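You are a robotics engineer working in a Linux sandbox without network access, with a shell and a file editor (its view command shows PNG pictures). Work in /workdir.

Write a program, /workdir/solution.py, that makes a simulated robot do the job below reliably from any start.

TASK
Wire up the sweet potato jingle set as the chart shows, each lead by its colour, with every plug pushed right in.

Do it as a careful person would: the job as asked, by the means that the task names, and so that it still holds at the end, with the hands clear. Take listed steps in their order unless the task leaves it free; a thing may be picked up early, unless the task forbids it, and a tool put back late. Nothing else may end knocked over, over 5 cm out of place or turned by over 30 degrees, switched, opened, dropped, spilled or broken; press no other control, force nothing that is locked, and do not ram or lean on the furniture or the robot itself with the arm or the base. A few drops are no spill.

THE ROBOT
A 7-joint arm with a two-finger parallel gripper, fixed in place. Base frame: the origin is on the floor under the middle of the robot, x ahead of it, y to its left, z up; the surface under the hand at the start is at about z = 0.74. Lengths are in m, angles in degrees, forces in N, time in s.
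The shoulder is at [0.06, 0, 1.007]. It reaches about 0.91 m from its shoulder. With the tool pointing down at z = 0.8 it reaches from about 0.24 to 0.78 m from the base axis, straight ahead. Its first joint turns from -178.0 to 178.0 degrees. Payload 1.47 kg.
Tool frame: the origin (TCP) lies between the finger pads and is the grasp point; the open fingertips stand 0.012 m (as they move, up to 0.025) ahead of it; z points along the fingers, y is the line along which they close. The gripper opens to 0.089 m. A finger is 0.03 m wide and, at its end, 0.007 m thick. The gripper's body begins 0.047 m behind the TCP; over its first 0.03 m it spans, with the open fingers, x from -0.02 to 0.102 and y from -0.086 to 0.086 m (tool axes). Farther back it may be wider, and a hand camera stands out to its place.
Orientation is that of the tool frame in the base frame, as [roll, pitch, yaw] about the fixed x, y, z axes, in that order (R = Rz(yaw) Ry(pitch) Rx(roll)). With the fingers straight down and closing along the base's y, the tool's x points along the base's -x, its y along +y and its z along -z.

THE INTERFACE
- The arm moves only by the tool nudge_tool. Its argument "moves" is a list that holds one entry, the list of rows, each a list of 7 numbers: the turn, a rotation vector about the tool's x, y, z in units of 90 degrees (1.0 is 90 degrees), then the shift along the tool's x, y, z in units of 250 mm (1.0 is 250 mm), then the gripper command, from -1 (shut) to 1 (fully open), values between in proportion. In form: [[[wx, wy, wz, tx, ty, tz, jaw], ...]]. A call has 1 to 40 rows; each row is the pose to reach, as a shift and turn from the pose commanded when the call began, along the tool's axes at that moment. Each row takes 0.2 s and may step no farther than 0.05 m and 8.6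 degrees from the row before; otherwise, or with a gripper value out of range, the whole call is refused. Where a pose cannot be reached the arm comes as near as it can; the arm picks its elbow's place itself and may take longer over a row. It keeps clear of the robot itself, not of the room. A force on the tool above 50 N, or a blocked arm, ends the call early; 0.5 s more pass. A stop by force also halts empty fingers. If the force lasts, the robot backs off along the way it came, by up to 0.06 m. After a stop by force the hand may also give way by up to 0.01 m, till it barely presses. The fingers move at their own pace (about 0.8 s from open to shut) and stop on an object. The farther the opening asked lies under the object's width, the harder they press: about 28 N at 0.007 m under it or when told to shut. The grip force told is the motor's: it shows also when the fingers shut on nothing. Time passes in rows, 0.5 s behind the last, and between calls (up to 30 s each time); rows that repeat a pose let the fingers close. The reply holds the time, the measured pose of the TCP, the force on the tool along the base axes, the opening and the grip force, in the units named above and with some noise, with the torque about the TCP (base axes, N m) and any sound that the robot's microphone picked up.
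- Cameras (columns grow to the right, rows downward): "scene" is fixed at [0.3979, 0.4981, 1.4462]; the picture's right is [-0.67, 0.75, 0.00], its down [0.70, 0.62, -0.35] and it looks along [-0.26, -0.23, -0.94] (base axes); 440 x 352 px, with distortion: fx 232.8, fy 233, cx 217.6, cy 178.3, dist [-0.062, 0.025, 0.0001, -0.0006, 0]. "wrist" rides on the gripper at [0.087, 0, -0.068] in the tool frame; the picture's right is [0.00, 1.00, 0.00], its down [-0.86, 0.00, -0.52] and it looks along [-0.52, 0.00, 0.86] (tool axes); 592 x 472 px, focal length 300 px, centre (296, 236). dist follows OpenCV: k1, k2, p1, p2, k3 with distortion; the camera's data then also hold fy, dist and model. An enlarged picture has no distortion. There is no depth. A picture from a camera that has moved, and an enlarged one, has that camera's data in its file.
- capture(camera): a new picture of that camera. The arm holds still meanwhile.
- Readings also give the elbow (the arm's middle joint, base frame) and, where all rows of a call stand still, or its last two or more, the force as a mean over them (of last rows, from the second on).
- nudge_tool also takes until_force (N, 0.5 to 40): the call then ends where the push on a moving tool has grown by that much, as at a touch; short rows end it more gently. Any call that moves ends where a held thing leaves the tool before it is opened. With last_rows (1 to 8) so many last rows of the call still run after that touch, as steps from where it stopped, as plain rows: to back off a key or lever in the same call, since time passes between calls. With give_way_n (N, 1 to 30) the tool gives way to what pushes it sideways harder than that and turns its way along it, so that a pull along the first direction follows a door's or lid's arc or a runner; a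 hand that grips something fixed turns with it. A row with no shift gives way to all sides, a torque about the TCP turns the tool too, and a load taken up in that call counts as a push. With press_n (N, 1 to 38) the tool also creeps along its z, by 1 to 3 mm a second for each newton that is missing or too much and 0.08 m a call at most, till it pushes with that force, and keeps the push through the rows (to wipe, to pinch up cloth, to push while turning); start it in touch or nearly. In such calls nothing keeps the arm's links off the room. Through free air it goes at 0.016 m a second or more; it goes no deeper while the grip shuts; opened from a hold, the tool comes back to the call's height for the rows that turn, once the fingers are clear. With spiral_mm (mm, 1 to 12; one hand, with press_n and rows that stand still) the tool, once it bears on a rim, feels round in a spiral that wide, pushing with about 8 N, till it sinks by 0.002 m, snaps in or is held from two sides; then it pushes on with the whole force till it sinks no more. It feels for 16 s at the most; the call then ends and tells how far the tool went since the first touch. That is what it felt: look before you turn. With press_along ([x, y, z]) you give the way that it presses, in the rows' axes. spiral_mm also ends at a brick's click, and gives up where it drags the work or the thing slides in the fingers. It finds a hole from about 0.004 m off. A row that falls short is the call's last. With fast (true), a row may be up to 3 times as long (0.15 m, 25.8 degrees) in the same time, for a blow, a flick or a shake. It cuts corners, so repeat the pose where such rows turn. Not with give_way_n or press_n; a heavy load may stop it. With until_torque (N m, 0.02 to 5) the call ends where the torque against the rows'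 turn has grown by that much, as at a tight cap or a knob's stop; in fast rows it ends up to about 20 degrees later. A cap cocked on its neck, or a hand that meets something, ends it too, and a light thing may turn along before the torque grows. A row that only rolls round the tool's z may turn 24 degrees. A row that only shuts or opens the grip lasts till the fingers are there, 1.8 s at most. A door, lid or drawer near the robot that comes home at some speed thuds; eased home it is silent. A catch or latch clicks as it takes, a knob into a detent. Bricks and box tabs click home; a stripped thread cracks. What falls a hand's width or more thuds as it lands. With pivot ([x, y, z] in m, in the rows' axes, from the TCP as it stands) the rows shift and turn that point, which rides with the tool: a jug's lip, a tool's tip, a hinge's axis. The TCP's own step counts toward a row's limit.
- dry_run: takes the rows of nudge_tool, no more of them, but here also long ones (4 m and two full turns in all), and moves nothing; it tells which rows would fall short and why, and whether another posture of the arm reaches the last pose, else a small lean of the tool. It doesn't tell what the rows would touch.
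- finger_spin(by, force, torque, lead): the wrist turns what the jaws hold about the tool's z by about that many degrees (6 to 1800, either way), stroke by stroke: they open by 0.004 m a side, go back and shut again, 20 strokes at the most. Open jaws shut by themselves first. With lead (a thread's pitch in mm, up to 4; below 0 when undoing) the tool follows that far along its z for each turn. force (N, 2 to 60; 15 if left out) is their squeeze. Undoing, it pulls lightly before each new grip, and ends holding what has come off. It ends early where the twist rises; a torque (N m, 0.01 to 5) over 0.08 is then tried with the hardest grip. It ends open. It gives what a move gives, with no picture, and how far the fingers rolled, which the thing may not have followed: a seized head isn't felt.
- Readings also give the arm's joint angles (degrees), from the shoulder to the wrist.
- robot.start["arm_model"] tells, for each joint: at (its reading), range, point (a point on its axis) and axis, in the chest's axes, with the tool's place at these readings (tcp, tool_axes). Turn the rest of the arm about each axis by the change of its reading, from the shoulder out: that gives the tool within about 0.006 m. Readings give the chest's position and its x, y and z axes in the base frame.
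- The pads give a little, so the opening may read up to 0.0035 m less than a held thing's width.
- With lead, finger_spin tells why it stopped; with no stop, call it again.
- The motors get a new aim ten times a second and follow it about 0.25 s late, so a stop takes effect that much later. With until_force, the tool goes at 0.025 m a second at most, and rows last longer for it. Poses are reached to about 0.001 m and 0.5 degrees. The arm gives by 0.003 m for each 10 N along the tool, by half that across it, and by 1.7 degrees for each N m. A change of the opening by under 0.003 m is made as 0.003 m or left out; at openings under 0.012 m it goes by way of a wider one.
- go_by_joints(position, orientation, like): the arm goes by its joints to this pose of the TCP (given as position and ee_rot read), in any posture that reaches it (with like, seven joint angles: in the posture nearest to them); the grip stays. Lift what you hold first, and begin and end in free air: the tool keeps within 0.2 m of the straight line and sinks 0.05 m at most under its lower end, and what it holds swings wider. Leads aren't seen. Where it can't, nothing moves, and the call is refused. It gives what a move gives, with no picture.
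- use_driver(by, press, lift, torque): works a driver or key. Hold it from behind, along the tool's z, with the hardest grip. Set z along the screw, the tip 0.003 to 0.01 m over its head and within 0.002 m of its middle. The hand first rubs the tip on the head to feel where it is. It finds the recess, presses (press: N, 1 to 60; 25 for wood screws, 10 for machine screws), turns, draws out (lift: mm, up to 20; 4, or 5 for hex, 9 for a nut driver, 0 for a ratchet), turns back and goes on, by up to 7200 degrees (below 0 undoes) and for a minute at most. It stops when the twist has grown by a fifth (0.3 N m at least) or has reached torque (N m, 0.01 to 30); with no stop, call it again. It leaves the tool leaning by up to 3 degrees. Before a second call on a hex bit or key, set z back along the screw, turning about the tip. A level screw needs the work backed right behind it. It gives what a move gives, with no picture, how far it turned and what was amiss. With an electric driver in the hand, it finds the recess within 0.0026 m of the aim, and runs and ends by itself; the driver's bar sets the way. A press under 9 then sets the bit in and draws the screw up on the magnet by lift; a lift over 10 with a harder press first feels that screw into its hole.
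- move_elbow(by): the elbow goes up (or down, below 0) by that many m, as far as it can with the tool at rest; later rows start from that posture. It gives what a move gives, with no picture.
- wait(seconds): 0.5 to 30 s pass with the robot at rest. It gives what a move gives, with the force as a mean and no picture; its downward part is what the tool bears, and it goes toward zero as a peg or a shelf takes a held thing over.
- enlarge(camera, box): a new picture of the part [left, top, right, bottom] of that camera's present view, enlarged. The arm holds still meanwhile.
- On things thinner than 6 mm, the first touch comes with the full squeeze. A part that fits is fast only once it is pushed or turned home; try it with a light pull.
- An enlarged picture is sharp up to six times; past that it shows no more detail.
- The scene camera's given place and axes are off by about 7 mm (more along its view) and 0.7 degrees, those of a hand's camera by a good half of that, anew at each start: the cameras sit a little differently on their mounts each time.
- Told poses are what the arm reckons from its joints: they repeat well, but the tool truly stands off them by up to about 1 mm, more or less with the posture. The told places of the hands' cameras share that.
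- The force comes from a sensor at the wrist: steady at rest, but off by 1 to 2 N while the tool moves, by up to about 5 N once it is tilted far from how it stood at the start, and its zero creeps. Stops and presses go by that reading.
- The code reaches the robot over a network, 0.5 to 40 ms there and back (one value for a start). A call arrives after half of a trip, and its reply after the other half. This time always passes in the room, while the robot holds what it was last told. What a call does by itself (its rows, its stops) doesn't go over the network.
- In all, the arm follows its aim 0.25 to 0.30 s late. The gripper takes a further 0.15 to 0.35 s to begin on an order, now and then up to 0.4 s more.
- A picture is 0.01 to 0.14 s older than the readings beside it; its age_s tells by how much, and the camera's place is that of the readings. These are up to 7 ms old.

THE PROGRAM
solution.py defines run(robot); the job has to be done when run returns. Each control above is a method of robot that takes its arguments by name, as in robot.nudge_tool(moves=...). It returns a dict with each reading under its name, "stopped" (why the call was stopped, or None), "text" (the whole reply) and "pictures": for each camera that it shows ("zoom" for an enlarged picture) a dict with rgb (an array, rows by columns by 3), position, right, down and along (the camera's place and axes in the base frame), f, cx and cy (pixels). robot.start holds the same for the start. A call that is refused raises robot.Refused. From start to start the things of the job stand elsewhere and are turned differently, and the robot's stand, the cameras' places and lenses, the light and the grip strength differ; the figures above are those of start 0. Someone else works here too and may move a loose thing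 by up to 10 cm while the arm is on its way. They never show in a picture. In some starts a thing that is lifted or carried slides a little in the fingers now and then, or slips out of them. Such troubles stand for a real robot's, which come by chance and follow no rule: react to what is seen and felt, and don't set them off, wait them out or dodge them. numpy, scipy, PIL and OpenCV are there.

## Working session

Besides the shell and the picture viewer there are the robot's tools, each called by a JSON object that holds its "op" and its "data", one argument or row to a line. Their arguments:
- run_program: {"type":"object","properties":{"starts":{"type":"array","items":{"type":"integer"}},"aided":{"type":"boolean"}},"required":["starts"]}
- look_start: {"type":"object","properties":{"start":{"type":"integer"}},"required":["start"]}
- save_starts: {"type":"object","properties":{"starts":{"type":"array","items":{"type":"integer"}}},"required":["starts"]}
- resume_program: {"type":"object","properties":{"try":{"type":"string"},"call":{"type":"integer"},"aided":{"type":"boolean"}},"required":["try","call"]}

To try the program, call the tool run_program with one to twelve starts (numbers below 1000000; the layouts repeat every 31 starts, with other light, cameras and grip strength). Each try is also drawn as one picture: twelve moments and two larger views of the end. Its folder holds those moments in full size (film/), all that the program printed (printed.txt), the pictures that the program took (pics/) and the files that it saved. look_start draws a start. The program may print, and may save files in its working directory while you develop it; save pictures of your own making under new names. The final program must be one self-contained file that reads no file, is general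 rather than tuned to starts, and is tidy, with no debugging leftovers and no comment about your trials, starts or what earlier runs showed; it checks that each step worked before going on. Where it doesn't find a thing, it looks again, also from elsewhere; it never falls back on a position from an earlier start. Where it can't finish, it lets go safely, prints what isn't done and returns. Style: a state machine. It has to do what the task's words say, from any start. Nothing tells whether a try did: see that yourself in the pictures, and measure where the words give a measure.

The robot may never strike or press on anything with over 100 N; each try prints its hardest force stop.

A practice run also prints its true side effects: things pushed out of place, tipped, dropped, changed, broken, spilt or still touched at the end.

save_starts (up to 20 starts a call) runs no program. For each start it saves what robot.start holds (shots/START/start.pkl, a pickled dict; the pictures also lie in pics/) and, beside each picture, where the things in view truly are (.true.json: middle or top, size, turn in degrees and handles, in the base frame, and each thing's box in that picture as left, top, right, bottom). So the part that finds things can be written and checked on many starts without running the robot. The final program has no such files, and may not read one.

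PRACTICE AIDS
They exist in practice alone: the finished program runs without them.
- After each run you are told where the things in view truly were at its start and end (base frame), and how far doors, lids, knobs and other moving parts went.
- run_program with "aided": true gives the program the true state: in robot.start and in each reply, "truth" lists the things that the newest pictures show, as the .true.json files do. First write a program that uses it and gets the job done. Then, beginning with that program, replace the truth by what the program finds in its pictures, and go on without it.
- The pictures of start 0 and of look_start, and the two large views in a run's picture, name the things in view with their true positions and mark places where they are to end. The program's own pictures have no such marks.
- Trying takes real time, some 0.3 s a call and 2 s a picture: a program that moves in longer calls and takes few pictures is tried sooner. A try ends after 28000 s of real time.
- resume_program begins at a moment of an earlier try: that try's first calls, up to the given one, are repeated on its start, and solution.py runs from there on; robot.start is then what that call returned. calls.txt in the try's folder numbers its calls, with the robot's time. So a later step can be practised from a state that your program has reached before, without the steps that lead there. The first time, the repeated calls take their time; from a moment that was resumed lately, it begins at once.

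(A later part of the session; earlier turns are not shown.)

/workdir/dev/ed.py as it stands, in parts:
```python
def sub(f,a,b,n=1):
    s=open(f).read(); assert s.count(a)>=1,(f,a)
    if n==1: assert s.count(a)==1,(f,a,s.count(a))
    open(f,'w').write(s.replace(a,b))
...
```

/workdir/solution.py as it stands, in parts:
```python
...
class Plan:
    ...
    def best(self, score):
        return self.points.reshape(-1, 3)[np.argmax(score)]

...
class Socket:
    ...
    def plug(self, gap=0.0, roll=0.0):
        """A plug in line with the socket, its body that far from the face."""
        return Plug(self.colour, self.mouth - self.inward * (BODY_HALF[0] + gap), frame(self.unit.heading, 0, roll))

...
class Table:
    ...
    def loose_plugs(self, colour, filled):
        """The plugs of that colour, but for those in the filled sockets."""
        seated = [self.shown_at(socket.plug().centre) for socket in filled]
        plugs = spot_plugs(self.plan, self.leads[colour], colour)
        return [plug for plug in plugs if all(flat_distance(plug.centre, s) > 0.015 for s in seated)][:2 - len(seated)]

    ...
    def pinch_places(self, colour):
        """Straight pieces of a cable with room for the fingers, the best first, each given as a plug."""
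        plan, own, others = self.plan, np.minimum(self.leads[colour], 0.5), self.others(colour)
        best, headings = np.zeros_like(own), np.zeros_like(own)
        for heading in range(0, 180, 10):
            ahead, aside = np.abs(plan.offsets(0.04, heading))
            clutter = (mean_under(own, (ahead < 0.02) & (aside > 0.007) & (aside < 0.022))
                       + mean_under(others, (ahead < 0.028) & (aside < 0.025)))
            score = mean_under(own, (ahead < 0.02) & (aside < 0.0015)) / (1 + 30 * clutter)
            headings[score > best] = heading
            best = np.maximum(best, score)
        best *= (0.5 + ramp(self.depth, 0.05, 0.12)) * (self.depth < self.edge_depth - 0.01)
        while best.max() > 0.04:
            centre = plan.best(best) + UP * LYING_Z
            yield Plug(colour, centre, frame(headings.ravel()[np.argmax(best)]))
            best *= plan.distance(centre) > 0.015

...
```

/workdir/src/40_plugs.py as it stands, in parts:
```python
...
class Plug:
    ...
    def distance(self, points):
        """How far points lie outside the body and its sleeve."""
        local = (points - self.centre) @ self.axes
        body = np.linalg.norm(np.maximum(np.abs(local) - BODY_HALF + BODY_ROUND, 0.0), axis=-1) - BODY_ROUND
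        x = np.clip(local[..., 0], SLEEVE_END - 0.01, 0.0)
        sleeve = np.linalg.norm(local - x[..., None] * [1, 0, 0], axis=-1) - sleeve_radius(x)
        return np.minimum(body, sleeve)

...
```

```bash
cd /workdir && sed -n 420,900p src/70_job.py
```

```text
            self.trace("spiral")  #dev
            if self.held_gap() > pin - 0.0025:
                return self.withdraw
            tip = self.held.placed_at(hand.position, hand.axes).along(BODY_HALF[0] + pin) - socket.mouth
            self.held.centre -= (tip - socket.inward * (tip @ socket.inward)) @ hand.axes
        return self.push

    def trace(self, tag):  #dev
        plug = self.held.placed_at(self.hand.position, self.hand.axes); axes = frame(self.socket.unit.heading)  #dev
        note("!", tag, ((plug.along(BODY_HALF[0]) - self.socket.mouth) @ axes * 1e3).round(1), angles_of(axes.T @ plug.axes).round(0), ((self.hand.force - self.idle_force) @ axes).round(0), self.hand.heard_snap)  #dev
  #dev
    def pushing_force(self):
        return (self.idle_force - self.hand.force) @ self.socket.inward

    def push(self):
        """Pushes in short steps, each set straight anew, till the plug snaps home."""
        hand = self.hand
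        for _ in range(14):
            if hand.heard_snap or self.pushing_force() > HARDEST_PUSH or self.held_gap() < -0.005:
                break
            hand.move(*self.lined_up(self.held_gap() - 0.0025), hold=1)
        self.trace("pushed")  #dev
        for _ in range(6):
            if abs(self.pushing_force()) < 3.0:
                break
            hand.move(*self.lined_up(self.held_gap() + self.pushing_force() * 0.0003), hold=1)
        if hand.heard_snap or (not self.taken_anew and self.check_hold() is not None and self.held_gap() < 0.005):
            return self.release
        return self.withdraw

    def withdraw(self):
        self.hand.move(*self.lined_up(AIMING_GAP), step=0.005)
        return self.put_down

    def release(self):
        hand, socket = self.hand, self.socket
        socket.roll, socket.snapped, self.lead.misses = self.stance[2], hand.heard_snap, 0
        hand.set_opening(2 * (BODY_HALF[1] + FINGER_ROOM))
        hand.move(hand.position + UP * 0.04 - socket.inward * 0.01, step=0.015)
        return self.check_seat() or self.let_go

    def check_seat(self):
        """Looks whether the plug is home; gives the state that mends it where it is part way in."""
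        socket = self.socket
        view = self.hand.look_at(socket.plug().centre, 0.08)
        keep("seat_" + socket.colour, view, mouth=socket.mouth, heading=socket.unit.heading, roll=socket.roll)  #dev
        self.plug, found = fit_plug(view, socket.plug(0.001, socket.roll), SEATED_SPREAD)
        report("seat", self.plug, found, "gap %.1f" % (socket.gap(self.plug) * 1e3))  #dev
        socket.filled = found > 0.4 and socket.gap(self.plug) < (0.0035 if socket.snapped else 0.001)
        if found > 0.4 and not socket.filled and self.lead.is_open:
            return self.reseat
        return None

    def reseat(self):
        """Takes a plug that is part way in anew, a little farther back."""
        self.lead.tries += 1
        self.taken_anew = True
        return self.push if self.take_seated(self.socket.gap(self.plug), 0.003) else self.let_go

    # -- ending

    def review(self):
        """Looks at every plug again, as a later lead may have pulled at an earlier one."""
        row = self.units["player"]
        places = [(lead, socket) for lead in self.leads for socket in lead.sockets]
        for self.lead, self.socket in sorted(places, key=lambda place: row.local(place[1].mouth)[1]):
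            self.travel(*camera_pose(self.socket.plug().centre, self.socket.unit.heading, 40, 0.2))
            mend = self.check_seat()
            if self.lead.is_open:
                return mend or self.choose
        return self.finish

    def finish(self):
        if self.units:
            self.overlook()
        if not self.sockets:
            print("Not done: the set and its chart were not found, so no lead is plugged in.")
        for socket in self.sockets:
            if not socket.filled:
                print(f"Not done: the {socket.colour} lead is not pushed home in the {socket.unit.name}.")


def run(robot):
    state = Job(robot).find_leads
    while state is not None:
        note("==", state.__name__)  #dev
        state = state()
```

```bash
cd /workdir && cat dev/ed.py && python3 - <<'E'
import sys; sys.path.insert(0,'dev')
from ed import *
sub(L, """        while best.max() > 0.04:
            centre""", """        for plug in self.loose_plugs(colour, []):
            best *= plan.distance(plug.centre) > 0.035
        while best.max() > 0.04:
            centre""")
E
python3 dev/build.py dev && python3 -c "import ast;ast.parse(open('/workdir/solution.py').read())" && cat dev/build.py && cat src/40_plugs.py
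```

```text
def sub(f,a,b,n=1):
    s=open(f).read(); assert s.count(a)>=1,(f,a)
    if n==1: assert s.count(a)==1,(f,a,s.count(a))
    open(f,'w').write(s.replace(a,b))
def between(f,a,b,new):
    s=open(f).read(); i=s.index(a); j=s.index(b,i) if b else len(s); open(f,'w').write(s[:i]+new+s[j:])
C,K,U,S,P,H,L,J=['/workdir/src/'+x for x in('10_common.py','20_calibration.py','30_units.py','32_sockets.py','40_plugs.py','50_hand.py','60_planning.py','70_job.py')]
1577 lines
"""build.py final | dev [extra.py]"""
import glob,sys,re
src=''.join(open(f).read() for f in sorted(glob.glob('/workdir/src/[0-9]*.py')))
if sys.argv[1]=='final': src=''.join(l for l in src.splitlines(True) if not l.rstrip().endswith('#dev'))
else: src+=''.join('\n'+open(f).read() for f in sys.argv[2:])+open('/workdir/dev/wrap.py').read()
compile(src,'solution.py','exec'); open('/workdir/solution.py','w').write(src); print(len(src.splitlines()),'lines')


# ---------------------------------------------------------------- plugs

@dataclass
class Plug:
    """A plug's body: its middle, and its axes (along the pin, left, up)."""
    colour: str
    centre: np.ndarray
    axes: np.ndarray

    @property
    def heading(self):
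        return heading_of(self.axes[:, 0])

    def along(self, distance):
        return self.centre + self.axes[:, 0] * distance

    def changed(self, change):
        """The plug shifted (mm) and turned (degrees) in its own axes."""
        return Plug(self.colour, self.centre + self.axes @ change[:3] * 1e-3,
                    self.axes @ Rotation.from_rotvec(change[3:6], degrees=True).as_matrix())

    def turned_round(self):
        return Plug(self.colour, self.centre, self.axes * [-1, -1, 1])

    def resting(self):
        """The plug at the height at which it touches the table."""
        body = np.abs(self.axes[2]) @ (BODY_HALF - BODY_ROUND) + BODY_ROUND
        ends = 0.0015 - self.axes[2, 0] * np.array([BODY_HALF[0] + PIN_LENGTH[self.colour], SLEEVE_END - 0.01])
        return Plug(self.colour, at_height(self.centre, TABLE_Z + max(body, *ends)), self.axes)

    def seen_from(self, origin, axes):
        return Plug(self.colour, (self.centre - origin) @ axes, axes.T @ self.axes)

    def placed_at(self, origin, axes):
        return Plug(self.colour, origin + axes @ self.centre, axes @ self.axes)

    def distance(self, points):
        """How far points lie outside the body and its sleeve."""
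        local = (points - self.centre) @ self.axes
        body = np.linalg.norm(np.maximum(np.abs(local) - BODY_HALF + BODY_ROUND, 0.0), axis=-1) - BODY_ROUND
        x = np.clip(local[..., 0], SLEEVE_END - 0.01, 0.0)
        sleeve = np.linalg.norm(local - x[..., None] * [1, 0, 0], axis=-1) - sleeve_radius(x)
        return np.minimum(body, sleeve)

    def outline(self, camera):
        """Points of the outline seen from the camera, each with its direction and outward side."""
        eye, core, edges = (camera - self.centre) @ self.axes, BODY_HALF - BODY_ROUND, []
        corners = grid(*[(-1, 1)] * 3) * core

        def outward(point, direction):
            normal = np.cross(direction, eye - point)
            return normal / np.linalg.norm(normal)

        for direction in np.concatenate([np.eye(3), -np.eye(3)]):
            if abs(direction @ eye) > 0.93 * np.linalg.norm(eye):
                continue
            middles = corners * (direction == 0)
            middle = max(middles, key=lambda m: ((m - middles) @ outward(m, direction)).min())
            side = outward(middle, direction)
            edges += [(middle + direction * core * share + side * BODY_ROUND, direction, side)
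                      for share in np.linspace(-1, 1, 7)]
            if direction[0]:
                edges += [([x, 0, 0] + side * sleeve_radius(x), direction, side)
                          for x in np.linspace(SLEEVE_END + 0.001, -0.017, 4)]
        aside = outward(0.0, np.eye(3)[0])
        ahead = -outward(0.0, aside)
        for angle in (20, 45, 135, 155, 170, -170, -155, -135, -45, -20):
            side = way(angle)[:2] @ [ahead, aside]
            edges.append((corners[np.argmax(corners @ side)] + side * BODY_ROUND, outward(0.0, side), side))
        edges = np.array(edges) @ self.axes.T
        edges[:, 0] += self.centre
        beside = edges[:, 0] + edges[:, 2] * 0.0008
        sight = (beside - camera) / np.linalg.norm(beside - camera, axis=1, keepdims=True)
        clear = self.distance(beside[:, None] + sight[:, None] * np.linspace(-0.03, 0.03, 31)[:, None])
        return edges[clear.min(1) > 0.0003]


def sleeve_radius(x):
    return np.interp(x, [SLEEVE_END - 0.002, SLEEVE_END, -BODY_HALF[0]], [0.002, 0.00275, 0.0042])


def spot_plugs(plan, image, colour):
    """Plugs that lie on the table in a plan of one colour, the clearest first."""
    best, headings = np.zeros_like(image), np.zeros_like(image)
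    for heading in range(0, 360, 10):
        ahead, left = plan.offsets(0.034, heading)
        aside = np.abs(left)
        body = mean_under(image, (np.abs(ahead) < 0.0135) & (aside < 0.007))
        flanks = mean_under(image, (np.abs(ahead + 0.004) < 0.017) & (np.abs(aside - 0.011) < 0.003))
        nose = mean_under(image, (np.abs(ahead - 0.02) < 0.004) & (aside < 0.005))
        sleeve = mean_under(image, (np.abs(ahead + 0.023) < 0.007) & (aside < 0.002))
        score = body ** 2 * (1 - 0.7 * flanks) * (1 - 0.8 * nose) * (0.5 + 0.5 * sleeve)
        headings[score > best] = heading
        best = np.maximum(best, score)
    plugs = []
    while best.max() > 0.16 and len(plugs) < 4:
        centre = plan.best(best) + UP * LYING_Z
        plugs.append(Plug(colour, centre, frame(headings.ravel()[np.argmax(best)])))
        plugs[-1].score = best.max()  #dev
        best *= plugs[-1].distance(plan.points + UP * LYING_Z) > 0.004
    return plugs


def fit_plug(view, guess, spread):
    """The plug fitted to its outline in the view, and the share of that outline that was found.

    spread tells how far it may well be from the guess (mm and degrees, in its own axes).
    """
    change, spread = np.zeros(7), np.r_[spread, 0.1]
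    for reach in (0.005, 0.003, 0.0015, 0.001):
        plug = guess.changed(change)
        edges = plug.outline(view.position)
        pixels = max(2.0, round(reach * view.f / np.linalg.norm(plug.centre - view.position)))
        uv, normals, found = edge_offsets(view, view.map(plug.colour), edges, pixels)
        across = np.cross(view.rays(uv + normals[:, ::-1] * [-1, 1]), view.rays(uv))
        across /= np.linalg.norm(across, axis=1, keepdims=True)
        marks = (edges[found, 0] - plug.centre) @ plug.axes

        def gaps(trial):
            moved = guess.changed(trial)
            return ((moved.centre + marks @ moved.axes.T - view.position) * across).sum(1) * 1e3 + trial[6]

        change = least_squares(lambda trial: np.r_[gaps(trial) / (250 * reach), trial / spread], change,
                               loss="soft_l1", max_nfev=15).x
    fit_plug.dbg = change, 0  #dev
    return guess.changed(change), (np.abs(gaps(change)) < 0.5).sum() / len(edges)


def fit_lying(view, guess):
    """A plug that rests on the table, flat or tipped or rolled by its cable, and how well it fits."""
    level = Plug(guess.colour, guess.centre, frame(guess.heading))
    flat, fits = fit_plug(view, level.resting(), FLAT_SPREAD), []
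    if flat[1] > 0.9:
        return flat
    for roll, tip in grid((-15, 15), (-10, 5, 20)):
        plug, _ = fit_plug(view, level.changed(np.array([0, 0, 0, roll, tip, 0])).resting(), TIPPED_SPREAD)
        fits.append(fit_plug(view, plug.resting(), TIPPED_SPREAD))
    tipped = max(fits, key=lambda fit: fit[1])
    return tipped if tipped[1] > flat[1] + 0.1 else flat


def fit_held(view, guess):
    """A plug between the fingers, slid and tipped till its ends match the view, and how well they do."""
    ahead = np.cross(guess.axes[:, 1], view.position - guess.centre)
    ahead /= np.linalg.norm(ahead)
    changes = grid(np.arange(-9, 9.1, 0.25), np.arange(-30, 31, 1.5))
    axes = guess.axes @ Rotation.from_euler("y", changes[:, 1:], degrees=True).as_matrix()

    def edge(x, asides, z, beyond, outward):
        marks = grid([x], np.r_[asides, np.negative(asides)], [z]) * 1e-3
        points = guess.centre + changes[:, :1, None] * guess.axes[:, 0] * 1e-3 + marks @ axes.transpose(0, 2, 1)
        inner, outer = (np.mean([view.look_up(guess.colour, points + ahead * (beyond + side * step) * 1e-3, 0.0)
                                 for step in (0.2, 0.5, 1.0)], (0, 2)) for side in (-outward, outward))
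        return np.maximum(inner - outer, 0.0)

    (length, _, height), radius = (BODY_HALF - BODY_ROUND) * 1e3, BODY_ROUND * 1e3
    nose, rear = edge(length, (1, 3), height, radius, 1), edge(-length, (4.0, 4.5), -height, -radius, -1)
    sleeve = edge(SLEEVE_END * 1e3, np.arange(1.6, 3.2, 0.25), 0.0, -0.9, -2)
    unchanged = (changes[:, 1] == 0) * np.where(np.abs(changes[:, 0]) < 1.6, 0.8, 0.3)
    score = nose * (rear / 2 + 2 * sleeve + unchanged)
    slide, tip = changes[np.argmax(score)]
    fit_plug.dbg = np.r_[slide, -tip, np.array([nose, rear, sleeve])[:, np.argmax(score)]], 0  #dev
    return guess.changed(np.array([slide, 0, 0, 0, tip, 0])), score.max()


def cable_offset(view, piece):
    """How far to the side of where it was thought to be a piece of cable lies, or None where it doesn't show."""
    aside = np.arange(-0.012, 0.0121, 0.0005)
    points = grid(np.arange(-0.012, 0.004, 0.001), aside, [TABLE_Z + CABLE_RADIUS - LYING_Z]) @ piece.axes.T
    profile = view.look_up(piece.colour, piece.centre + points, 0.0).reshape(-1, len(aside)).mean(0)
    profile = ndimage.gaussian_filter1d(profile, 3.0, mode="constant") * (1 - 20 * np.abs(aside))
    return piece.axes[:, 1] * aside[np.argmax(profile)] if profile.max() > 0.2 else None
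```

{"op": "run_program", "data": {
  "starts": [58,42,38,40,45,46,32,44],
  "aided": true
}}

```text
start 58: the program ran to its end; ended at 1334 s after 525 calls; force stops 0; side effects: none; picture: runs/020_start58/film.png
truly, at the start (base frame, m): red lead middle [0.135, 0.679, 0.743]; green lead middle [0.538, 0.346, 0.743]; green plug middle [0.422, 0.435, 0.747], turned 42.0 degrees; green plug middle [0.46, 0.47, 0.747], turned 42.0 degrees; blue lead middle [0.223, 0.593, 0.744]; blue plug middle [0.295, 0.466, 0.747], turned -140.0 degrees; blue plug middle [0.335, 0.499, 0.747], turned -140.0 degrees; yellow lead middle [0.412, 0.194, 0.742]; yellow plug middle [0.365, 0.331, 0.747], turned 9.0 degrees; yellow plug middle [0.417, 0.338, 0.747], turned 9.0 degrees
truly, at the end (base frame, m): red lead middle [0.211, 0.584, 0.752]; red plug middle [0.399, 0.571, 0.774], turned -45.0 degrees; red plug middle [0.206, 0.764, 0.774], turned -45.0 degrees; green lead middle [0.272, 0.504, 0.758]; green plug middle [0.306, 0.666, 0.774], turned -45.0 degrees; green plug middle [0.434, 0.538, 0.774], turned -14.0 degrees; blue lead middle [0.454, 0.33, 0.761]; blue plug middle [0.596, 0.376, 0.774], turned -45.0 degrees; blue plug middle [0.467, 0.504, 0.774], turned 135.0 degrees; yellow lead middle [0.512, 0.284, 0.759]; yellow plug middle [0.693, 0.276, 0.774], turned 134.0 degrees; yellow plug middle [0.501, 0.469, 0.774], turned 135.0 degrees

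start 42: the program ran to its end; ended at 995 s after 426 calls; force stops 0; side effects: none; picture: runs/020_start42/film.png
truly, at the start (base frame, m): red lead middle [0.263, 0.42, 0.743]; red plug middle [0.369, 0.37, 0.747], turned -136.0 degrees; red plug middle [0.407, 0.405, 0.747], turned -136.0 degrees; green lead middle [0.508, 0.189, 0.743]; green plug middle [0.421, 0.308, 0.747], turned 26.0 degrees; green plug middle [0.468, 0.33, 0.747], turned 26.0 degrees; blue lead middle [0.237, 0.549, 0.743]; blue plug middle [0.315, 0.425, 0.747], turned -137.0 degrees; blue plug middle [0.354, 0.46, 0.747], turned -137.0 degrees; yellow lead middle [0.385, 0.225, 0.743]; yellow plug middle [0.256, 0.291, 0.747], turned 53.0 degrees; yellow plug middle [0.288, 0.332, 0.747], turned 53.0 degrees
truly, at the end (base frame, m): red lead middle [0.24, 0.502, 0.752]; red plug middle [0.399, 0.5, 0.774], turned -45.0 degrees; red plug middle [0.206, 0.693, 0.774], turned -45.0 degrees; green lead middle [0.269, 0.442, 0.752]; green plug middle [0.306, 0.596, 0.774], turned -45.0 degrees; green plug middle [0.434, 0.468, 0.774], turned -45.0 degrees; blue lead middle [0.43, 0.293, 0.756]; blue plug middle [0.468, 0.434, 0.774], turned -45.0 degrees; blue plug middle [0.595, 0.305, 0.774], turned -45.0 degrees; yellow lead middle [0.508, 0.216, 0.752]; yellow plug middle [0.5, 0.398, 0.774], turned -45.0 degrees; yellow plug middle [0.693, 0.206, 0.774], turned -46.0 degrees

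start 38: the program ran to its end; ended at 1270 s after 521 calls; force stops 0; side effects: none; picture: runs/020_start38/film.png
truly, at the start (base frame, m): red lead middle [0.147, 0.447, 0.743]; red plug middle [0.175, 0.305, 0.747], turned -159.0 degrees; red plug middle [0.223, 0.324, 0.747], turned -159.0 degrees; green lead middle [0.462, 0.172, 0.743]; green plug middle [0.371, 0.287, 0.747], turned 28.0 degrees; green plug middle [0.417, 0.312, 0.747], turned 28.0 degrees; blue lead middle [0.257, 0.598, 0.764]; blue plug middle [0.255, 0.459, 0.747], turned -172.0 degrees; blue plug middle [0.307, 0.466, 0.747], turned -172.0 degrees; yellow lead middle [0.389, 0.218, 0.744]; yellow plug middle [0.29, 0.285, 0.747], turned 78.0 degrees; yellow plug middle [0.301, 0.336, 0.747], turned 78.0 degrees
truly, at the end (base frame, m): red lead middle [0.144, 0.509, 0.752]; red plug middle [0.328, 0.5, 0.774], turned -46.0 degrees; red plug middle [0.135, 0.693, 0.773], turned -44.0 degrees; green lead middle [0.21, 0.447, 0.753]; green plug middle [0.363, 0.467, 0.774], turned -45.0 degrees; green plug middle [0.235, 0.596, 0.774], turned -45.0 degrees; blue lead middle [0.37, 0.268, 0.755]; blue plug middle [0.525, 0.306, 0.774], turned -45.0 degrees; blue plug middle [0.397, 0.434, 0.774], turned -47.0 degrees; yellow lead middle [0.45, 0.216, 0.754]; yellow plug middle [0.43, 0.398, 0.775], turned -45.0 degrees; yellow plug middle [0.622, 0.205, 0.773], turned 135.0 degrees

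start 40: the program ran to its end; ended at 1494 s after 607 calls; force stops 0; side effects: none; picture: runs/020_start40/film.png
truly, at the start (base frame, m): red lead middle [0.188, 0.384, 0.743]; red plug middle [0.301, 0.292, 0.747], turned -119.0 degrees; red plug middle [0.326, 0.338, 0.747], turned -119.0 degrees; green lead middle [0.586, 0.259, 0.743]; green plug middle [0.446, 0.305, 0.747], turned 62.0 degrees; green plug middle [0.471, 0.35, 0.747], turned 62.0 degrees; blue lead middle [0.282, 0.56, 0.743]; blue plug middle [0.315, 0.422, 0.747], turned -165.0 degrees; blue plug middle [0.366, 0.436, 0.747], turned -165.0 degrees; yellow lead middle [0.507, 0.098, 0.743]; yellow plug middle [0.38, 0.166, 0.747], turned 51.0 degrees; yellow plug middle [0.412, 0.207, 0.747], turned 51.0 degrees; wiring chart middle [0.714, 0.526, 0.873], turned -54.0 degrees
truly, at the end (base frame, m): red lead middle [0.295, 0.502, 0.756]; red plug middle [0.24, 0.658, 0.774], turned -45.0 degrees; red plug middle [0.434, 0.465, 0.774], turned 137.0 degrees; green lead middle [0.32, 0.391, 0.753]; green plug middle [0.341, 0.56, 0.774], turned -44.0 degrees; green plug middle [0.469, 0.432, 0.774], turned -45.0 degrees; blue lead middle [0.484, 0.226, 0.757]; blue plug middle [0.631, 0.27, 0.774], turned -45.0 degrees; blue plug middle [0.503, 0.399, 0.774], turned -45.0 degrees; yellow lead middle [0.544, 0.178, 0.754]; yellow plug middle [0.535, 0.362, 0.774], turned -44.0 degrees; yellow plug middle [0.728, 0.17, 0.774], turned -46.0 degrees

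start 45: the program ran to its end; ended at 940 s after 391 calls; force stops 0; side effects: none; picture: runs/020_start45/film.png
truly, at the start (base frame, m): red lead middle [0.038, 0.427, 0.742]; red plug middle [0.161, 0.35, 0.747], turned -112.0 degrees; red plug middle [0.18, 0.398, 0.747], turned -112.0 degrees; green lead middle [0.529, 0.268, 0.743]; green plug middle [0.402, 0.324, 0.747], turned 69.0 degrees; green plug middle [0.42, 0.373, 0.747], turned 69.0 degrees; blue lead middle [0.146, 0.647, 0.743]; blue plug middle [0.194, 0.517, 0.747], turned -163.0 degrees; blue plug middle [0.244, 0.533, 0.747], turned -163.0 degrees; yellow lead middle [0.412, 0.19, 0.743]; yellow plug middle [0.287, 0.263, 0.747], turned 49.0 degrees; yellow plug middle [0.321, 0.303, 0.747], turned 49.0 degrees
truly, at the end (base frame, m): red lead middle [0.144, 0.514, 0.764]; red plug middle [0.327, 0.5, 0.774], turned 37.0 degrees; red plug middle [0.135, 0.693, 0.774], turned 72.0 degrees; green lead middle [0.187, 0.46, 0.764]; green plug middle [0.235, 0.596, 0.774], turned -45.0 degrees; green plug middle [0.363, 0.468, 0.774], turned -45.0 degrees; blue lead middle [0.385, 0.258, 0.752]; blue plug middle [0.525, 0.306, 0.774], turned -45.0 degrees; blue plug middle [0.396, 0.433, 0.774], turned -45.0 degrees; yellow lead middle [0.439, 0.213, 0.751]; yellow plug middle [0.429, 0.398, 0.773], turned -44.0 degrees; yellow plug middle [0.622, 0.205, 0.774], turned -45.0 degrees

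start 46: the program ran to its end; ended at 1207 s after 468 calls; force stops 0; side effects: none; picture: runs/020_start46/film.png
truly, at the start (base frame, m): red lead middle [0.091, 0.405, 0.743]; red plug middle [0.18, 0.29, 0.747], turned -132.0 degrees; red plug middle [0.214, 0.329, 0.747], turned -132.0 degrees; green lead middle [0.391, 0.229, 0.743]; green plug middle [0.314, 0.355, 0.747], turned 21.0 degrees; green plug middle [0.363, 0.373, 0.747], turned 23.0 degrees; blue lead middle [0.177, 0.626, 0.743]; blue plug middle [0.232, 0.502, 0.747], turned -164.0 degrees; blue plug middle [0.282, 0.517, 0.747], turned -164.0 degrees; yellow lead middle [0.476, 0.149, 0.744]; yellow plug middle [0.333, 0.16, 0.747], turned 71.0 degrees; yellow plug middle [0.345, 0.214, 0.747], turned 75.0 degrees
truly, at the end (base frame, m): red lead middle [0.149, 0.512, 0.763]; red plug middle [0.135, 0.693, 0.774], turned 104.0 degrees; red plug middle [0.327, 0.5, 0.774], turned -150.0 degrees; green lead middle [0.191, 0.459, 0.775]; green plug middle [0.235, 0.595, 0.774], turned -45.0 degrees; green plug middle [0.363, 0.468, 0.774], turned 135.0 degrees; blue lead middle [0.399, 0.254, 0.754]; blue plug middle [0.525, 0.306, 0.774], turned -45.0 degrees; blue plug middle [0.397, 0.434, 0.774], turned -45.0 degrees; yellow lead middle [0.439, 0.226, 0.757]; yellow plug middle [0.623, 0.206, 0.774], turned -46.0 degrees; yellow plug middle [0.429, 0.398, 0.774], turned 130.0 degrees

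start 32: the program ran to its end; ended at 949 s after 391 calls; force stops 0; side effects: none; picture: runs/020_start32/film.png
truly, at the start (base frame, m): red lead middle [0.076, 0.408, 0.743]; red plug middle [0.203, 0.339, 0.747], turned -108.0 degrees; red plug middle [0.219, 0.388, 0.747], turned -108.0 degrees; green lead middle [0.547, 0.208, 0.743]; green plug middle [0.418, 0.279, 0.747], turned 51.0 degrees; green plug middle [0.451, 0.319, 0.747], turned 51.0 degrees; blue lead middle [0.263, 0.453, 0.743]; blue plug middle [0.354, 0.337, 0.747], turned -132.0 degrees; blue plug middle [0.388, 0.375, 0.747], turned -132.0 degrees; yellow lead middle [0.398, 0.033, 0.74]; yellow plug middle [0.327, 0.159, 0.747], turned 19.0 degrees; yellow plug middle [0.376, 0.175, 0.747], turned 19.0 degrees; wiring chart middle [0.667, 0.507, 0.873], turned -45.0 degrees
truly, at the end (base frame, m): red lead middle [0.214, 0.437, 0.752]; red plug middle [0.397, 0.429, 0.774], turned -46.0 degrees; red plug middle [0.205, 0.622, 0.774], turned -44.0 degrees; green lead middle [0.277, 0.359, 0.754]; green plug middle [0.306, 0.525, 0.774], turned -44.0 degrees; green plug middle [0.434, 0.397, 0.774], turned -45.0 degrees; blue lead middle [0.438, 0.199, 0.761]; blue plug middle [0.595, 0.235, 0.774], turned -86.0 degrees; blue plug middle [0.468, 0.363, 0.774], turned -32.0 degrees; yellow lead middle [0.511, 0.142, 0.754]; yellow plug middle [0.5, 0.327, 0.774], turned -44.0 degrees; yellow plug middle [0.693, 0.135, 0.774], turned -46.0 degrees

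start 44: the program ran to its end; ended at 979 s after 398 calls; force stops 0; side effects: none; picture: runs/020_start44/film.png
truly, at the start (base frame, m): red lead middle [0.08, 0.491, 0.743]; red plug middle [0.208, 0.419, 0.747], turned -108.0 degrees; red plug middle [0.224, 0.477, 0.747], turned -108.0 degrees; green lead middle [0.513, 0.298, 0.743]; green plug middle [0.4, 0.393, 0.747], turned 40.0 degrees; green plug middle [0.44, 0.426, 0.747], turned 40.0 degrees; blue lead middle [0.193, 0.492, 0.743]; blue plug middle [0.292, 0.385, 0.747], turned -121.0 degrees; blue plug middle [0.325, 0.425, 0.747], turned -127.0 degrees; yellow lead middle [0.522, 0.082, 0.743]; yellow plug middle [0.423, 0.187, 0.747], turned 33.0 degrees; yellow plug middle [0.467, 0.215, 0.747], turned 33.0 degrees
truly, at the end (base frame, m): red lead middle [0.213, 0.51, 0.754]; red plug middle [0.398, 0.5, 0.774], turned -46.0 degrees; red plug middle [0.206, 0.693, 0.774], turned -44.0 degrees; green lead middle [0.265, 0.445, 0.767]; green plug middle [0.306, 0.596, 0.774], turned -45.0 degrees; green plug middle [0.434, 0.468, 0.774], turned 135.0 degrees; blue lead middle [0.45, 0.276, 0.764]; blue plug middle [0.596, 0.306, 0.774], turned -49.0 degrees; blue plug middle [0.467, 0.433, 0.774], turned 135.0 degrees; yellow lead middle [0.51, 0.213, 0.752]; yellow plug middle [0.5, 0.398, 0.774], turned -44.0 degrees; yellow plug middle [0.693, 0.206, 0.774], turned -46.0 degrees
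```

```bash
cd /workdir && for d in runs/020_*; do echo $d $(cat $d/printed.txt | head -3); grep -a '==' $d/log.txt | awk '{print $NF}' | sort | uniq -c | awk '{printf "%s:%s ", $2,$1}'; echo; done; cat dev/ev.py
```

```text
runs/020_start32
aim:8 calibrate:1 carry:8 choose:11 enter:8 find_leads:1 finish:1 grasp:8 hoist:4 inspect:9 lay_out:1 leave:1 let_go:10 lift:8 push:8 release:8 review:1 study_chart:1 survey:1 tug:1 
runs/020_start38
aim:10 calibrate:1 carry:10 choose:16 enter:10 find_leads:1 finish:1 grasp:10 hoist:6 inspect:12 lay_out:1 leave:4 let_go:15 lift:8 push:10 release:10 review:1 study_chart:1 survey:1 tug:1 unplug:2 
runs/020_start40
aim:12 calibrate:1 carry:12 choose:16 enter:12 find_leads:1 finish:1 grasp:11 hoist:9 inspect:11 lay_out:1 leave:2 let_go:15 lift:9 push:13 release:13 reseat:1 review:1 study_chart:1 survey:1 unplug:4 
runs/020_start42
aim:8 calibrate:1 carry:8 choose:11 enter:8 find_leads:1 finish:1 grasp:10 hoist:6 inspect:10 lay_out:2 let_go:10 lift:10 push:8 release:8 review:1 study_chart:1 survey:1 
runs/020_start44
aim:9 calibrate:1 carry:9 choose:10 enter:8 find_leads:1 finish:1 grasp:9 hoist:5 inspect:9 let_go:9 lift:9 push:8 put_down:1 release:8 review:1 study_chart:1 survey:1 
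runs/020_start45
aim:8 calibrate:1 carry:8 choose:10 enter:8 find_leads:1 finish:1 grasp:9 hoist:5 inspect:9 lay_out:1 let_go:9 lift:9 push:8 release:8 review:1 study_chart:1 survey:1 
runs/020_start46
aim:8 calibrate:1 carry:8 choose:13 enter:8 find_leads:1 finish:1 grasp:12 hoist:7 inspect:12 lay_out:3 leave:1 let_go:12 lift:11 push:8 release:8 review:1 study_chart:1 survey:1 
runs/020_start58
aim:11 calibrate:1 carry:11 choose:15 enter:10 find_leads:1 finish:1 grasp:12 hoist:7 inspect:12 leave:3 let_go:14 lift:9 push:10 put_down:1 release:10 review:1 study_chart:1 survey:1 unplug:2 
"""one line for each attempt"""
import sys,re
for d in sys.argv[1:]:
    if d.startswith('-'): continue
    print('##',d); L=open(d+'/log.txt').read().split('\n'); out=[]; cur=None; pic=''
    for i,l in enumerate(L):
        m=re.match(r'   \[pic k(\d+)',l)
        if m: pic=m.group(1)
        if l.startswith('== '):
            s=l[3:]
            if s=='choose': cur=[]; out.append(cur)
            elif cur is not None and s in('inspect','tug','unplug'): cur.append('k'+pic)
            if cur is not None and s in('leave','tug','unplug','lay_out','put_down','withdraw','reseat','review','finish'): cur.append(s.upper())
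            continue
        if cur is None: continue
        w=l.split()
        if l.startswith('> '):
            q=re.search(r' q(\S+)',l).group(1).lstrip('0'); e=re.search(r'err (\S+) (\S+) (\S+)',l); e='(%s %s)'%(e.group(1),e.group(3)) if e else ''
            ch=re.search(r'ch \[ *(\S+)',l).group(1)
            cur.append({'top':'%s top%s %s/%s'%(w[2],q,w[-2].split('.')[0],w[-1].split('.')[0]),'hover':'hov'+q+e,'held':'h'+q+':'+ch+e,'seat':'seat'+q+':'+w[-1]}[w[1]])
        elif l.startswith('stance'): cur.append(w[1][:4])
        elif l.startswith('! ring'): cur.append('ring'+re.sub(r'\s+',' ',l.split(']',1)[1]).replace(' 0. ]',']').replace('[ ','[').strip())
        elif re.match('! (touch|spiral|pushed)',l):
            v=[x.split() for x in re.findall(r'\[([^]]*)\]',l)]; cur.append('%s%s/%sN%s'%(w[1][0].upper(),v[0][0],v[2][0].rstrip('.'),'*' if w[-1]=='True' else ''))
        elif l.startswith('! tug'): cur.append(w[2])
        elif l.startswith('! aside None'): cur.append('nocable')
        elif l.startswith('!!'): cur.append(l[3:])
        elif 'Error' in l: cur.append(l)
        elif l.startswith('  #'):
            if 'until_force=7 stopped' in l: cur.append('DRAG'+w[0])
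            if 'until_force=4 stopped' in l: cur.append('HOOK'+w[0])
            if 'passed its limit' in l: cur.append('FORCE'+w[0])
            if 'out of reach' in l or 'short' in l: cur.append('REACH'+w[0])
            if 'leaves' in l or ' left ' in l or 'thud' in l: cur.append('DROP'+w[0])
    for c in out:
        s=' '.join(c)
        s=s.replace("turn PUT_DOWN","turn*")
        if s and ('-a' in sys.argv or re.search('[A-Z]{3}|Error',s) or '*' not in s): print(s)
```

View /workdir/runs/020_start46/film.png

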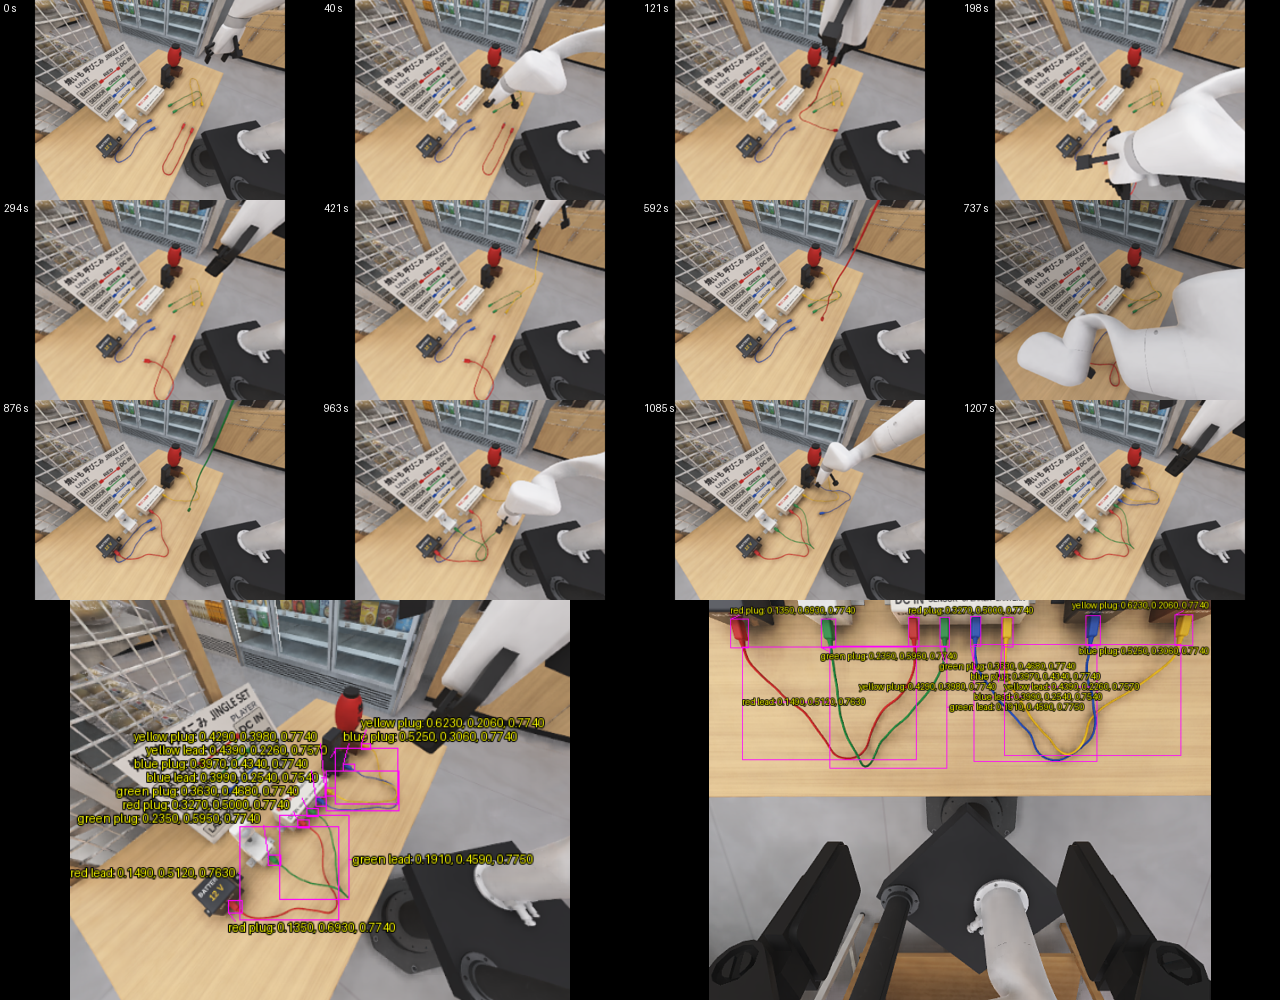

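```bash
cd /workdir && python3 dev/ev.py runs/020_*
```

```text
## runs/020_start32
k056 blue top.92 14/127 LEAVE
k059 TUG blue LAY_OUT
REVIEW seat1.00:0.6 seat1.00:0.8 seat1.00:1.4 seat1.00:0.7 seat1.00:0.7 seat1.00:1.8 seat1.00:1.0 seat1.00:1.4 FINISH
## runs/020_start38
k020 blue top1.00 0/333 play hov.96(-0.4 -1.1) LEAVE
k024 UNPLUG h1.80:0.(0.3 0.7) h1.24:-1.2(-2.5 1.2) ring[-0.2 0.1] T-14.7/-1N S-6.1/-1N P-2./-24N* seat1.00:0.7
k032 blue top.92 0/50 play hov.83(1.2 -0.4) LEAVE
k036 UNPLUG h1.71:0.(0.9 -0.3) h1.69:0.(0.7 0.5) ring[0.5 -0.] T-9./-0N P0.4/-19N* seat1.00:0.4
k080 yellow top.85 13/115 LEAVE
k083 yellow top.90 11/61 LEAVE
k086 TUG yellow LAY_OUT
REVIEW seat1.00:0.5 seat1.00:-0.5 seat1.00:-1.4 seat.94:0.0 seat1.00:0.9 seat1.00:0.0 seat1.00:0.6 seat1.00:1.2 FINISH
## runs/020_start40
k035 green top.97 0/242 play hov.98(0.2 -0.1) LEAVE
k039 UNPLUG h1.68:0.8(-0.2 -0.2) h1.62:0.(-0.6 0.7) ring[0.3 0.1] T-8.3/-0N P0.2/-18N* seat1.00:-0.4
k062 blue top1.00 0/170 play hov.44(0.9 -10.9) LEAVE
k066 UNPLUG h1.66:0.2(-1.3 0.7) h1.70:0.(-1.7 1.0) ring[0.5 -0.] T-10.2/1N P-0.4/-27N* seat1.00:0.6
k089 UNPLUG h2.18:-1.2(-2.0 1.8) REACH#438 LAY_OUT
k102 UNPLUG h2.27:1.5(1.4 -1.3) h2.72:-0.2(1.0 -0.5) ring[0.4 -0.1] T-4.4/-1N P0.7/-12N* seat1.00:0.1
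k110 red top.97 0/115 play hov.93(2.4 -4.1) h1.85:0.8(-5.8 -5.1) ring[0. 0.8] T-3./-1N P-0.4/-8N h1.62:-0.8(-2.0 -5.0) seat1.00:6.4 RESEAT P0.9/-16N* seat1.00:-0.7
REVIEW seat1.00:0.1 seat1.00:0.8 seat1.00:2.1 seat1.00:-0.9 seat1.00:-0.1 seat1.00:-0.1 seat1.00:0.4 seat1.00:0.8 FINISH
## runs/020_start42
k041 red top1.00 0/0 batt hov1.00(-0.4 -0.1) REACH#210 LAY_OUT
k061 green top.82 3/43 sens hov.83(-0.8 -0.1) DRAG#312 LAY_OUT
REVIEW seat1.00:-0.1 seat1.00:0.6 seat1.00:0.1 seat.88:0.0 seat1.00:-0.2 seat1.00:0.3 seat1.00:-0.7 seat.92:0.5 FINISH
## runs/020_start44
k041 blue top1.00 0/0 spea hov1.00(0.2 -0.1) h1.35:-0.8(-0.5 0.7) ring[0.7 -0.1] PUT_DOWN
REVIEW seat1.00:1.1 seat1.00:-0.2 seat1.00:0.7 seat.92:1.7 seat1.00:0.1 seat1.00:0.7 seat1.00:0.5 seat1.00:0.6 FINISH
## runs/020_start45
k011 red top1.00 0/0 batt hov1.00(0.3 -0.1) REACH#56 LAY_OUT
REVIEW seat1.00:1.0 seat1.00:0.2 seat1.00:1.0 seat1.00:1.3 seat1.00:-0.2 seat1.00:1.6 seat1.00:-0.3 seat1.00:2.1 FINISH
## runs/020_start46
k011 red top1.00 0/0 batt hov1.00(0.9 -0.1) REACH#56 LAY_OUT
k016 red top1.00 0/0 batt hov1.00(0.8 2.0) REACH#84 LAY_OUT
k021 red top1.00 0/0 batt hov1.00(-1.1 -1.2) LEAVE
k040 red top1.00 0/0 batt hov1.00(-0.3 -0.1) REACH#203 LAY_OUT
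REVIEW seat1.00:0.5 seat1.00:-0.2 seat1.00:0.6 seat.94:-1.1 seat1.00:0.5 seat1.00:0.3 seat1.00:0.3 seat1.00:0.3 FINISH
## runs/020_start58
k011 yellow top1.00 0/0 lant hov1.00(1.8 -0.1) h1.22:0.(0.6 1.2) ring[0.8 0.3] PUT_DOWN
k019 yellow top1.00 0/0 lant hov1.00(-1.1 -0.7) LEAVE
k062 green top.95 0/77 play hov1.00(0.0 -0.1) LEAVE
k066 UNPLUG h1.90:-0.5(2.7 -0.6) h1.90:0.(2.4 -0.6) ring[0. 0.1] T-8.7/0N P-0.6/-13N* seat1.00:1.4
k074 green top1.00 0/179 play hov1.00(0.2 -0.1) LEAVE
k078 UNPLUG h1.99:-1.(2.2 0.5) h1.98:0.(2.2 -0.2) ring[0. 0.2] T-10.1/1N P-0.6/-12N* seat1.00:1.0
REVIEW seat1.00:0.4 seat1.00:0.5 seat1.00:-1.2 seat.90:0.6 seat1.00:0.2 seat1.00:-0.2 seat1.00:0.3 seat.88:0.2 FINISH
```

```bash
cd /workdir && grep -a -B8 -A6 '  #56 ' runs/020_start45/log.txt | cut -c1-330; echo; grep -a -B4 -A2 '  #84 ' runs/020_start46/log.txt | cut -c1-330; echo;  grep -a -B4 -A2 '  #210 ' runs/020_start42/log.txt | cut -c1-330; echo; grep -a -B4 -A2 '  #438 ' runs/020_start40/log.txt | cut -c1-330; echo; grep -a -B4 -A2 '  #312 ' runs/020_start42/log.txt | cut -c1-330; cat dev/wrap.py
```

```text
  #51 t107/157 0.1582 0.4088 0.8455 a -22 0 -0 F -0 0 0 w14.0 q 84 2 -8 137 0 41 -82 until_force=7 
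== hoist
  #52 t120/184 0.2835 0.3527 1.1393 a -22 0 -0 F -0 0 -0 w14.0 q 80 -11 -19 99 -4 91 -97 until_force=7 
  #53 t129/202 0.2828 0.3517 1.3400 a 33 27 0 F -0 0 0 w14.0 q 88 -15 -15 77 -21 96 -146 until_force=7 
   [pic k014_s_turned]
! peek turned tcp -0.15 -0.00 0.60 plug -0.21 0.02 0.079
! spot [-0.18    0.0934  0.007 ]
  #55 t135/214 0.2440 0.3925 1.2272 a 33 27 0 F -0 0 0 w14.0 q 90 -22 -12 103 -24 79 -134 until_force=7 
  #56 t146/238 0.0732 0.5958 1.1566 a 45 2 -0 F -0 0 0 w14.0 q 90 43 -3 21 1 114 -137 until_force=7  out of reach, approached as far as the arm can: row 15 (row 15: the arm is stretched; short by 0.007 m and 1.0 degrees)
== lay_out
  #57 t148/242 0.0732 0.5961 1.0764 a 45 2 -1 F -0 0 0 w14.0 q 91 25 -3 66 -1 88 -136 
  #58 t158/262 0.0638 0.5576 0.8445 a 45 0 0 F 0 0 0 w14.0 q 91 24 -1 106 0 49 -135 until_force=7 
  #59 t159/264 0.0638 0.5579 0.8449 a 45 1 0 F 0 0 0 w14.0 q 91 24 -1 106 0 49 -135 until_force=20 
  #60 t159/265 0.0635 0.5579 0.8450 a 45 -0 0 F -0 0 0 w14.0 q 90 25 -1 105 1 50 -136 until_force=7 
  #61 t164/274 0.0642 0.5573 0.7700 a 45 -0 0 F -0 0 0 w14.0 q 91 32 -2 107 2 41 -136 until_force=8 

   [pic k019_s_turned]
! peek turned tcp -0.15 0.00 0.60 plug -0.18 0.03 0.079
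! spot [-0.1797  0.0541  0.007 ]
  #83 t248/404 0.2724 0.3685 1.2271 a 33 27 -0 F -1 0 0 w14.5 q 47 -25 15 107 -7 74 -151 until_force=7 
  #84 t262/435 0.0664 0.6128 1.1269 a 44 1 0 F -1 0 0 w14.5 q 84 49 29 18 -24 114 -130 until_force=7  out of reach, approached as far as the arm can: row 18 (row 18: the arm is stretched; short by 0.009 m and 1.0 degrees)
== lay_out
  #85 t263/439 0.0654 0.6125 1.0463 a 44 1 0 F -1 1 0 w14.5 q 67 33 36 65 -19 88 -125 

   [pic k044_s_turned]
! peek turned tcp -0.15 0.00 0.60 plug -0.18 -0.01 0.088
! spot [-0.1803  0.1188  0.007 ]
  #209 t496/803 0.2983 0.4060 1.2269 a 25 27 -0 F 0 -0 -1 w14.1 q 58 -14 8 97 -16 76 -138 until_force=7 
  #210 t505/823 0.1579 0.5807 1.1768 a 42 4 -1 F -0 -0 -1 w14.1 q 79 42 16 21 -16 115 -139 until_force=7  out of reach, approached as far as the arm can: row 12 (row 12: the arm is stretched; short by 0.008 m and 1.0 degrees)
== lay_out
  #211 t507/827 0.1588 0.5800 1.0979 a 42 5 -1 F 0 -0 -1 w14.1 q 73 22 13 68 -9 88 -137 

   [pic k091_s_turned]
! peek turned tcp -0.15 -0.00 0.60 plug -0.18 0.02 0.076
! spot [-0.1786  0.1167  0.007 ]
  #437 t1100/1869 0.3376 0.3668 1.2269 a 19 27 0 F 1 -0 0 w14.0 q 52 -17 8 100 -15 76 -139 until_force=7 
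  #438 t1111/1897 0.1742 0.5723 1.1681 a 44 1 -1 F 0 -0 -0 w14.0 q 75 42 18 21 -15 117 -142 until_force=7  out of reach, approached as far as the arm can: row 15 (row 15: the arm is stretched; short by 0.013 m and 2.0 degrees)
== lay_out
  #439 t1113/1901 0.1745 0.5716 1.0875 a 44 1 -1 F 0 -1 -0 w14.0 q 68 24 16 67 -8 90 -141 

  #309 t748/1197 0.4354 0.2796 0.7778 a 116 9 0 F 0 -1 -0 w14.1 q 37 18 -3 130 19 33 83 until_force=7 
  #310 t749/1203 0.4349 0.2798 0.7976 a 116 9 0 F 0 -1 -1 w14.1 q 38 15 -4 130 17 35 84 until_force=7 
  #311 t751/1215 0.4361 0.2797 0.8451 a 116 9 0 F 0 -1 -1 w14.1 q 38 9 -4 128 14 43 87 until_force=7 
== hoist
  #312 t756/1244 0.4088 0.3033 0.9351 a 116 6 0 F 1 -3 -5 w14.1 q 40 0 -2 123 7 56 98 until_force=7 stopped in row 6: the force on the tool changed by as much as was asked; the commanded pose now lies on the row's line, as far along as the tool got
== lay_out
  #313 t760/1261 0.4094 0.3028 0.8463 a 116 6 -0 F -1 -1 -0 w14.1 q 40 8 -1 130 9 42 96 until_force=20 


# ================================================================ development wrapper
import pickle, time, traceback
np.set_printoptions(precision=4, suppress=True, linewidth=250, legacy='1.25')
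DEV = dict(n=0, pics=0, truth=None, t0=time.time())
def note(*a):
    with open("log.txt", "a") as f: print(*a, file=f)
def keep(name, view=None, **extra):
    p = dict(DEV["pic"] if view is None else view.picture); p.update(extra)
    if view is not None: p.update(mount=view.mount, gain=view.gain)
    DEV["pics"] += 1; name = "k%03d_%s" % (DEV["pics"], name)
    cv2.imwrite(name + ".png", p.pop("rgb")[:, :, ::-1]); pickle.dump(p, open(name + ".pkl", "wb")); note("   [pic", name + "]")
def truth_plugs(colour):
    return [(np.array(t["centre"]), t["yaw"] + 90, t.get("tilt")) for t in DEV["truth"] or [] if t["name"] == colour + " plug" and "yaw" in t]
def report(tag, plug, found, *more):
    T = truth_plugs(plug.colour); a = angles_of(plug.axes); e = ""
    if T:
        c, h, tilt = min(T, key=lambda t: np.linalg.norm(t[0] - plug.centre))
        e = "err %.1f %.1f %.1f h%.1f tilt%s" % (*(plug.along((PIN_LENGTH[plug.colour] - .0095) / 2) - c) @ frame(h) * 1e3, wrap(a[0] - h), tilt)
    note(">", tag, plug.colour, plug.centre, "a %.0f %.1f %.0f" % tuple(a), "q%.2f" % found, "ch", fit_plug.dbg[0].round(1), e, *more)
class Spy:
    def __init__(s, r): s.r = r; s.start = r.start; s.Refused = r.Refused; s.last = r.start
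    def __getattr__(s, name):
        def call(**kw):
            DEV["n"] += 1
            r = getattr(s.r, name)(**kw)
            if name in ("capture", "enlarge"):
                DEV["truth"] = r.get("truth")
                for p in r["pictures"].values(): p.update(truth=r.get("truth"), width=s.last["width"]); DEV["pic"] = p
            elif name == "dry_run": note("  #%d dry" % DEV["n"], {k: v for k, v in r.items() if k != "pictures"})
            else:
                s.last = r; a = angles_of(Rotation.from_euler("xyz", r["ee_rot"], degrees=True).as_matrix() * FLIP)
                note("  #%d t%.0f/%.0f" % (DEV["n"], r["t"], time.time() - DEV["t0"]), "%.4f %.4f %.4f" % tuple(r["position"]), "a %.0f %.0f %.0f" % tuple(a), "F %.0f %.0f %.0f" % tuple(np.array(r["force"]) @ frame(a[0])),
                     "w%.1f" % (r["width"] * 1e3), "q", *[round(q) for q in r["joint angles"]], *["%s=%s" % (k, v) for k, v in kw.items() if k not in ("moves", "press_along")], r["stopped"] or "",
                     *[l for l in r["text"].split("\n") if "sound" in l or "heard" in l or "short" in l])
            return r
        return call
_run = run
def run(robot):
    try: _run(Spy(robot))
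    except Exception:
        note(traceback.format_exc()); print(traceback.format_exc()[-400:])
def peek(self, tag):
    if DEV["truth"] is None: return
    r = self.hand.robot.capture(camera="scene"); keep("s_" + tag); row = self.units["player"]; DEV["truth"] = DEV["truth"] or []
    T = sorted([row.local(t["centre"]) for t in r.get("truth") or [] if t["name"] == self.lead.colour + " plug"], key=lambda p: p[2])
    note("! peek", tag, "tcp %.2f %.2f %.2f" % tuple(row.local(self.hand.position)), *["plug %.2f %.2f %.3f" % tuple(p) for p in T[:1]])
```

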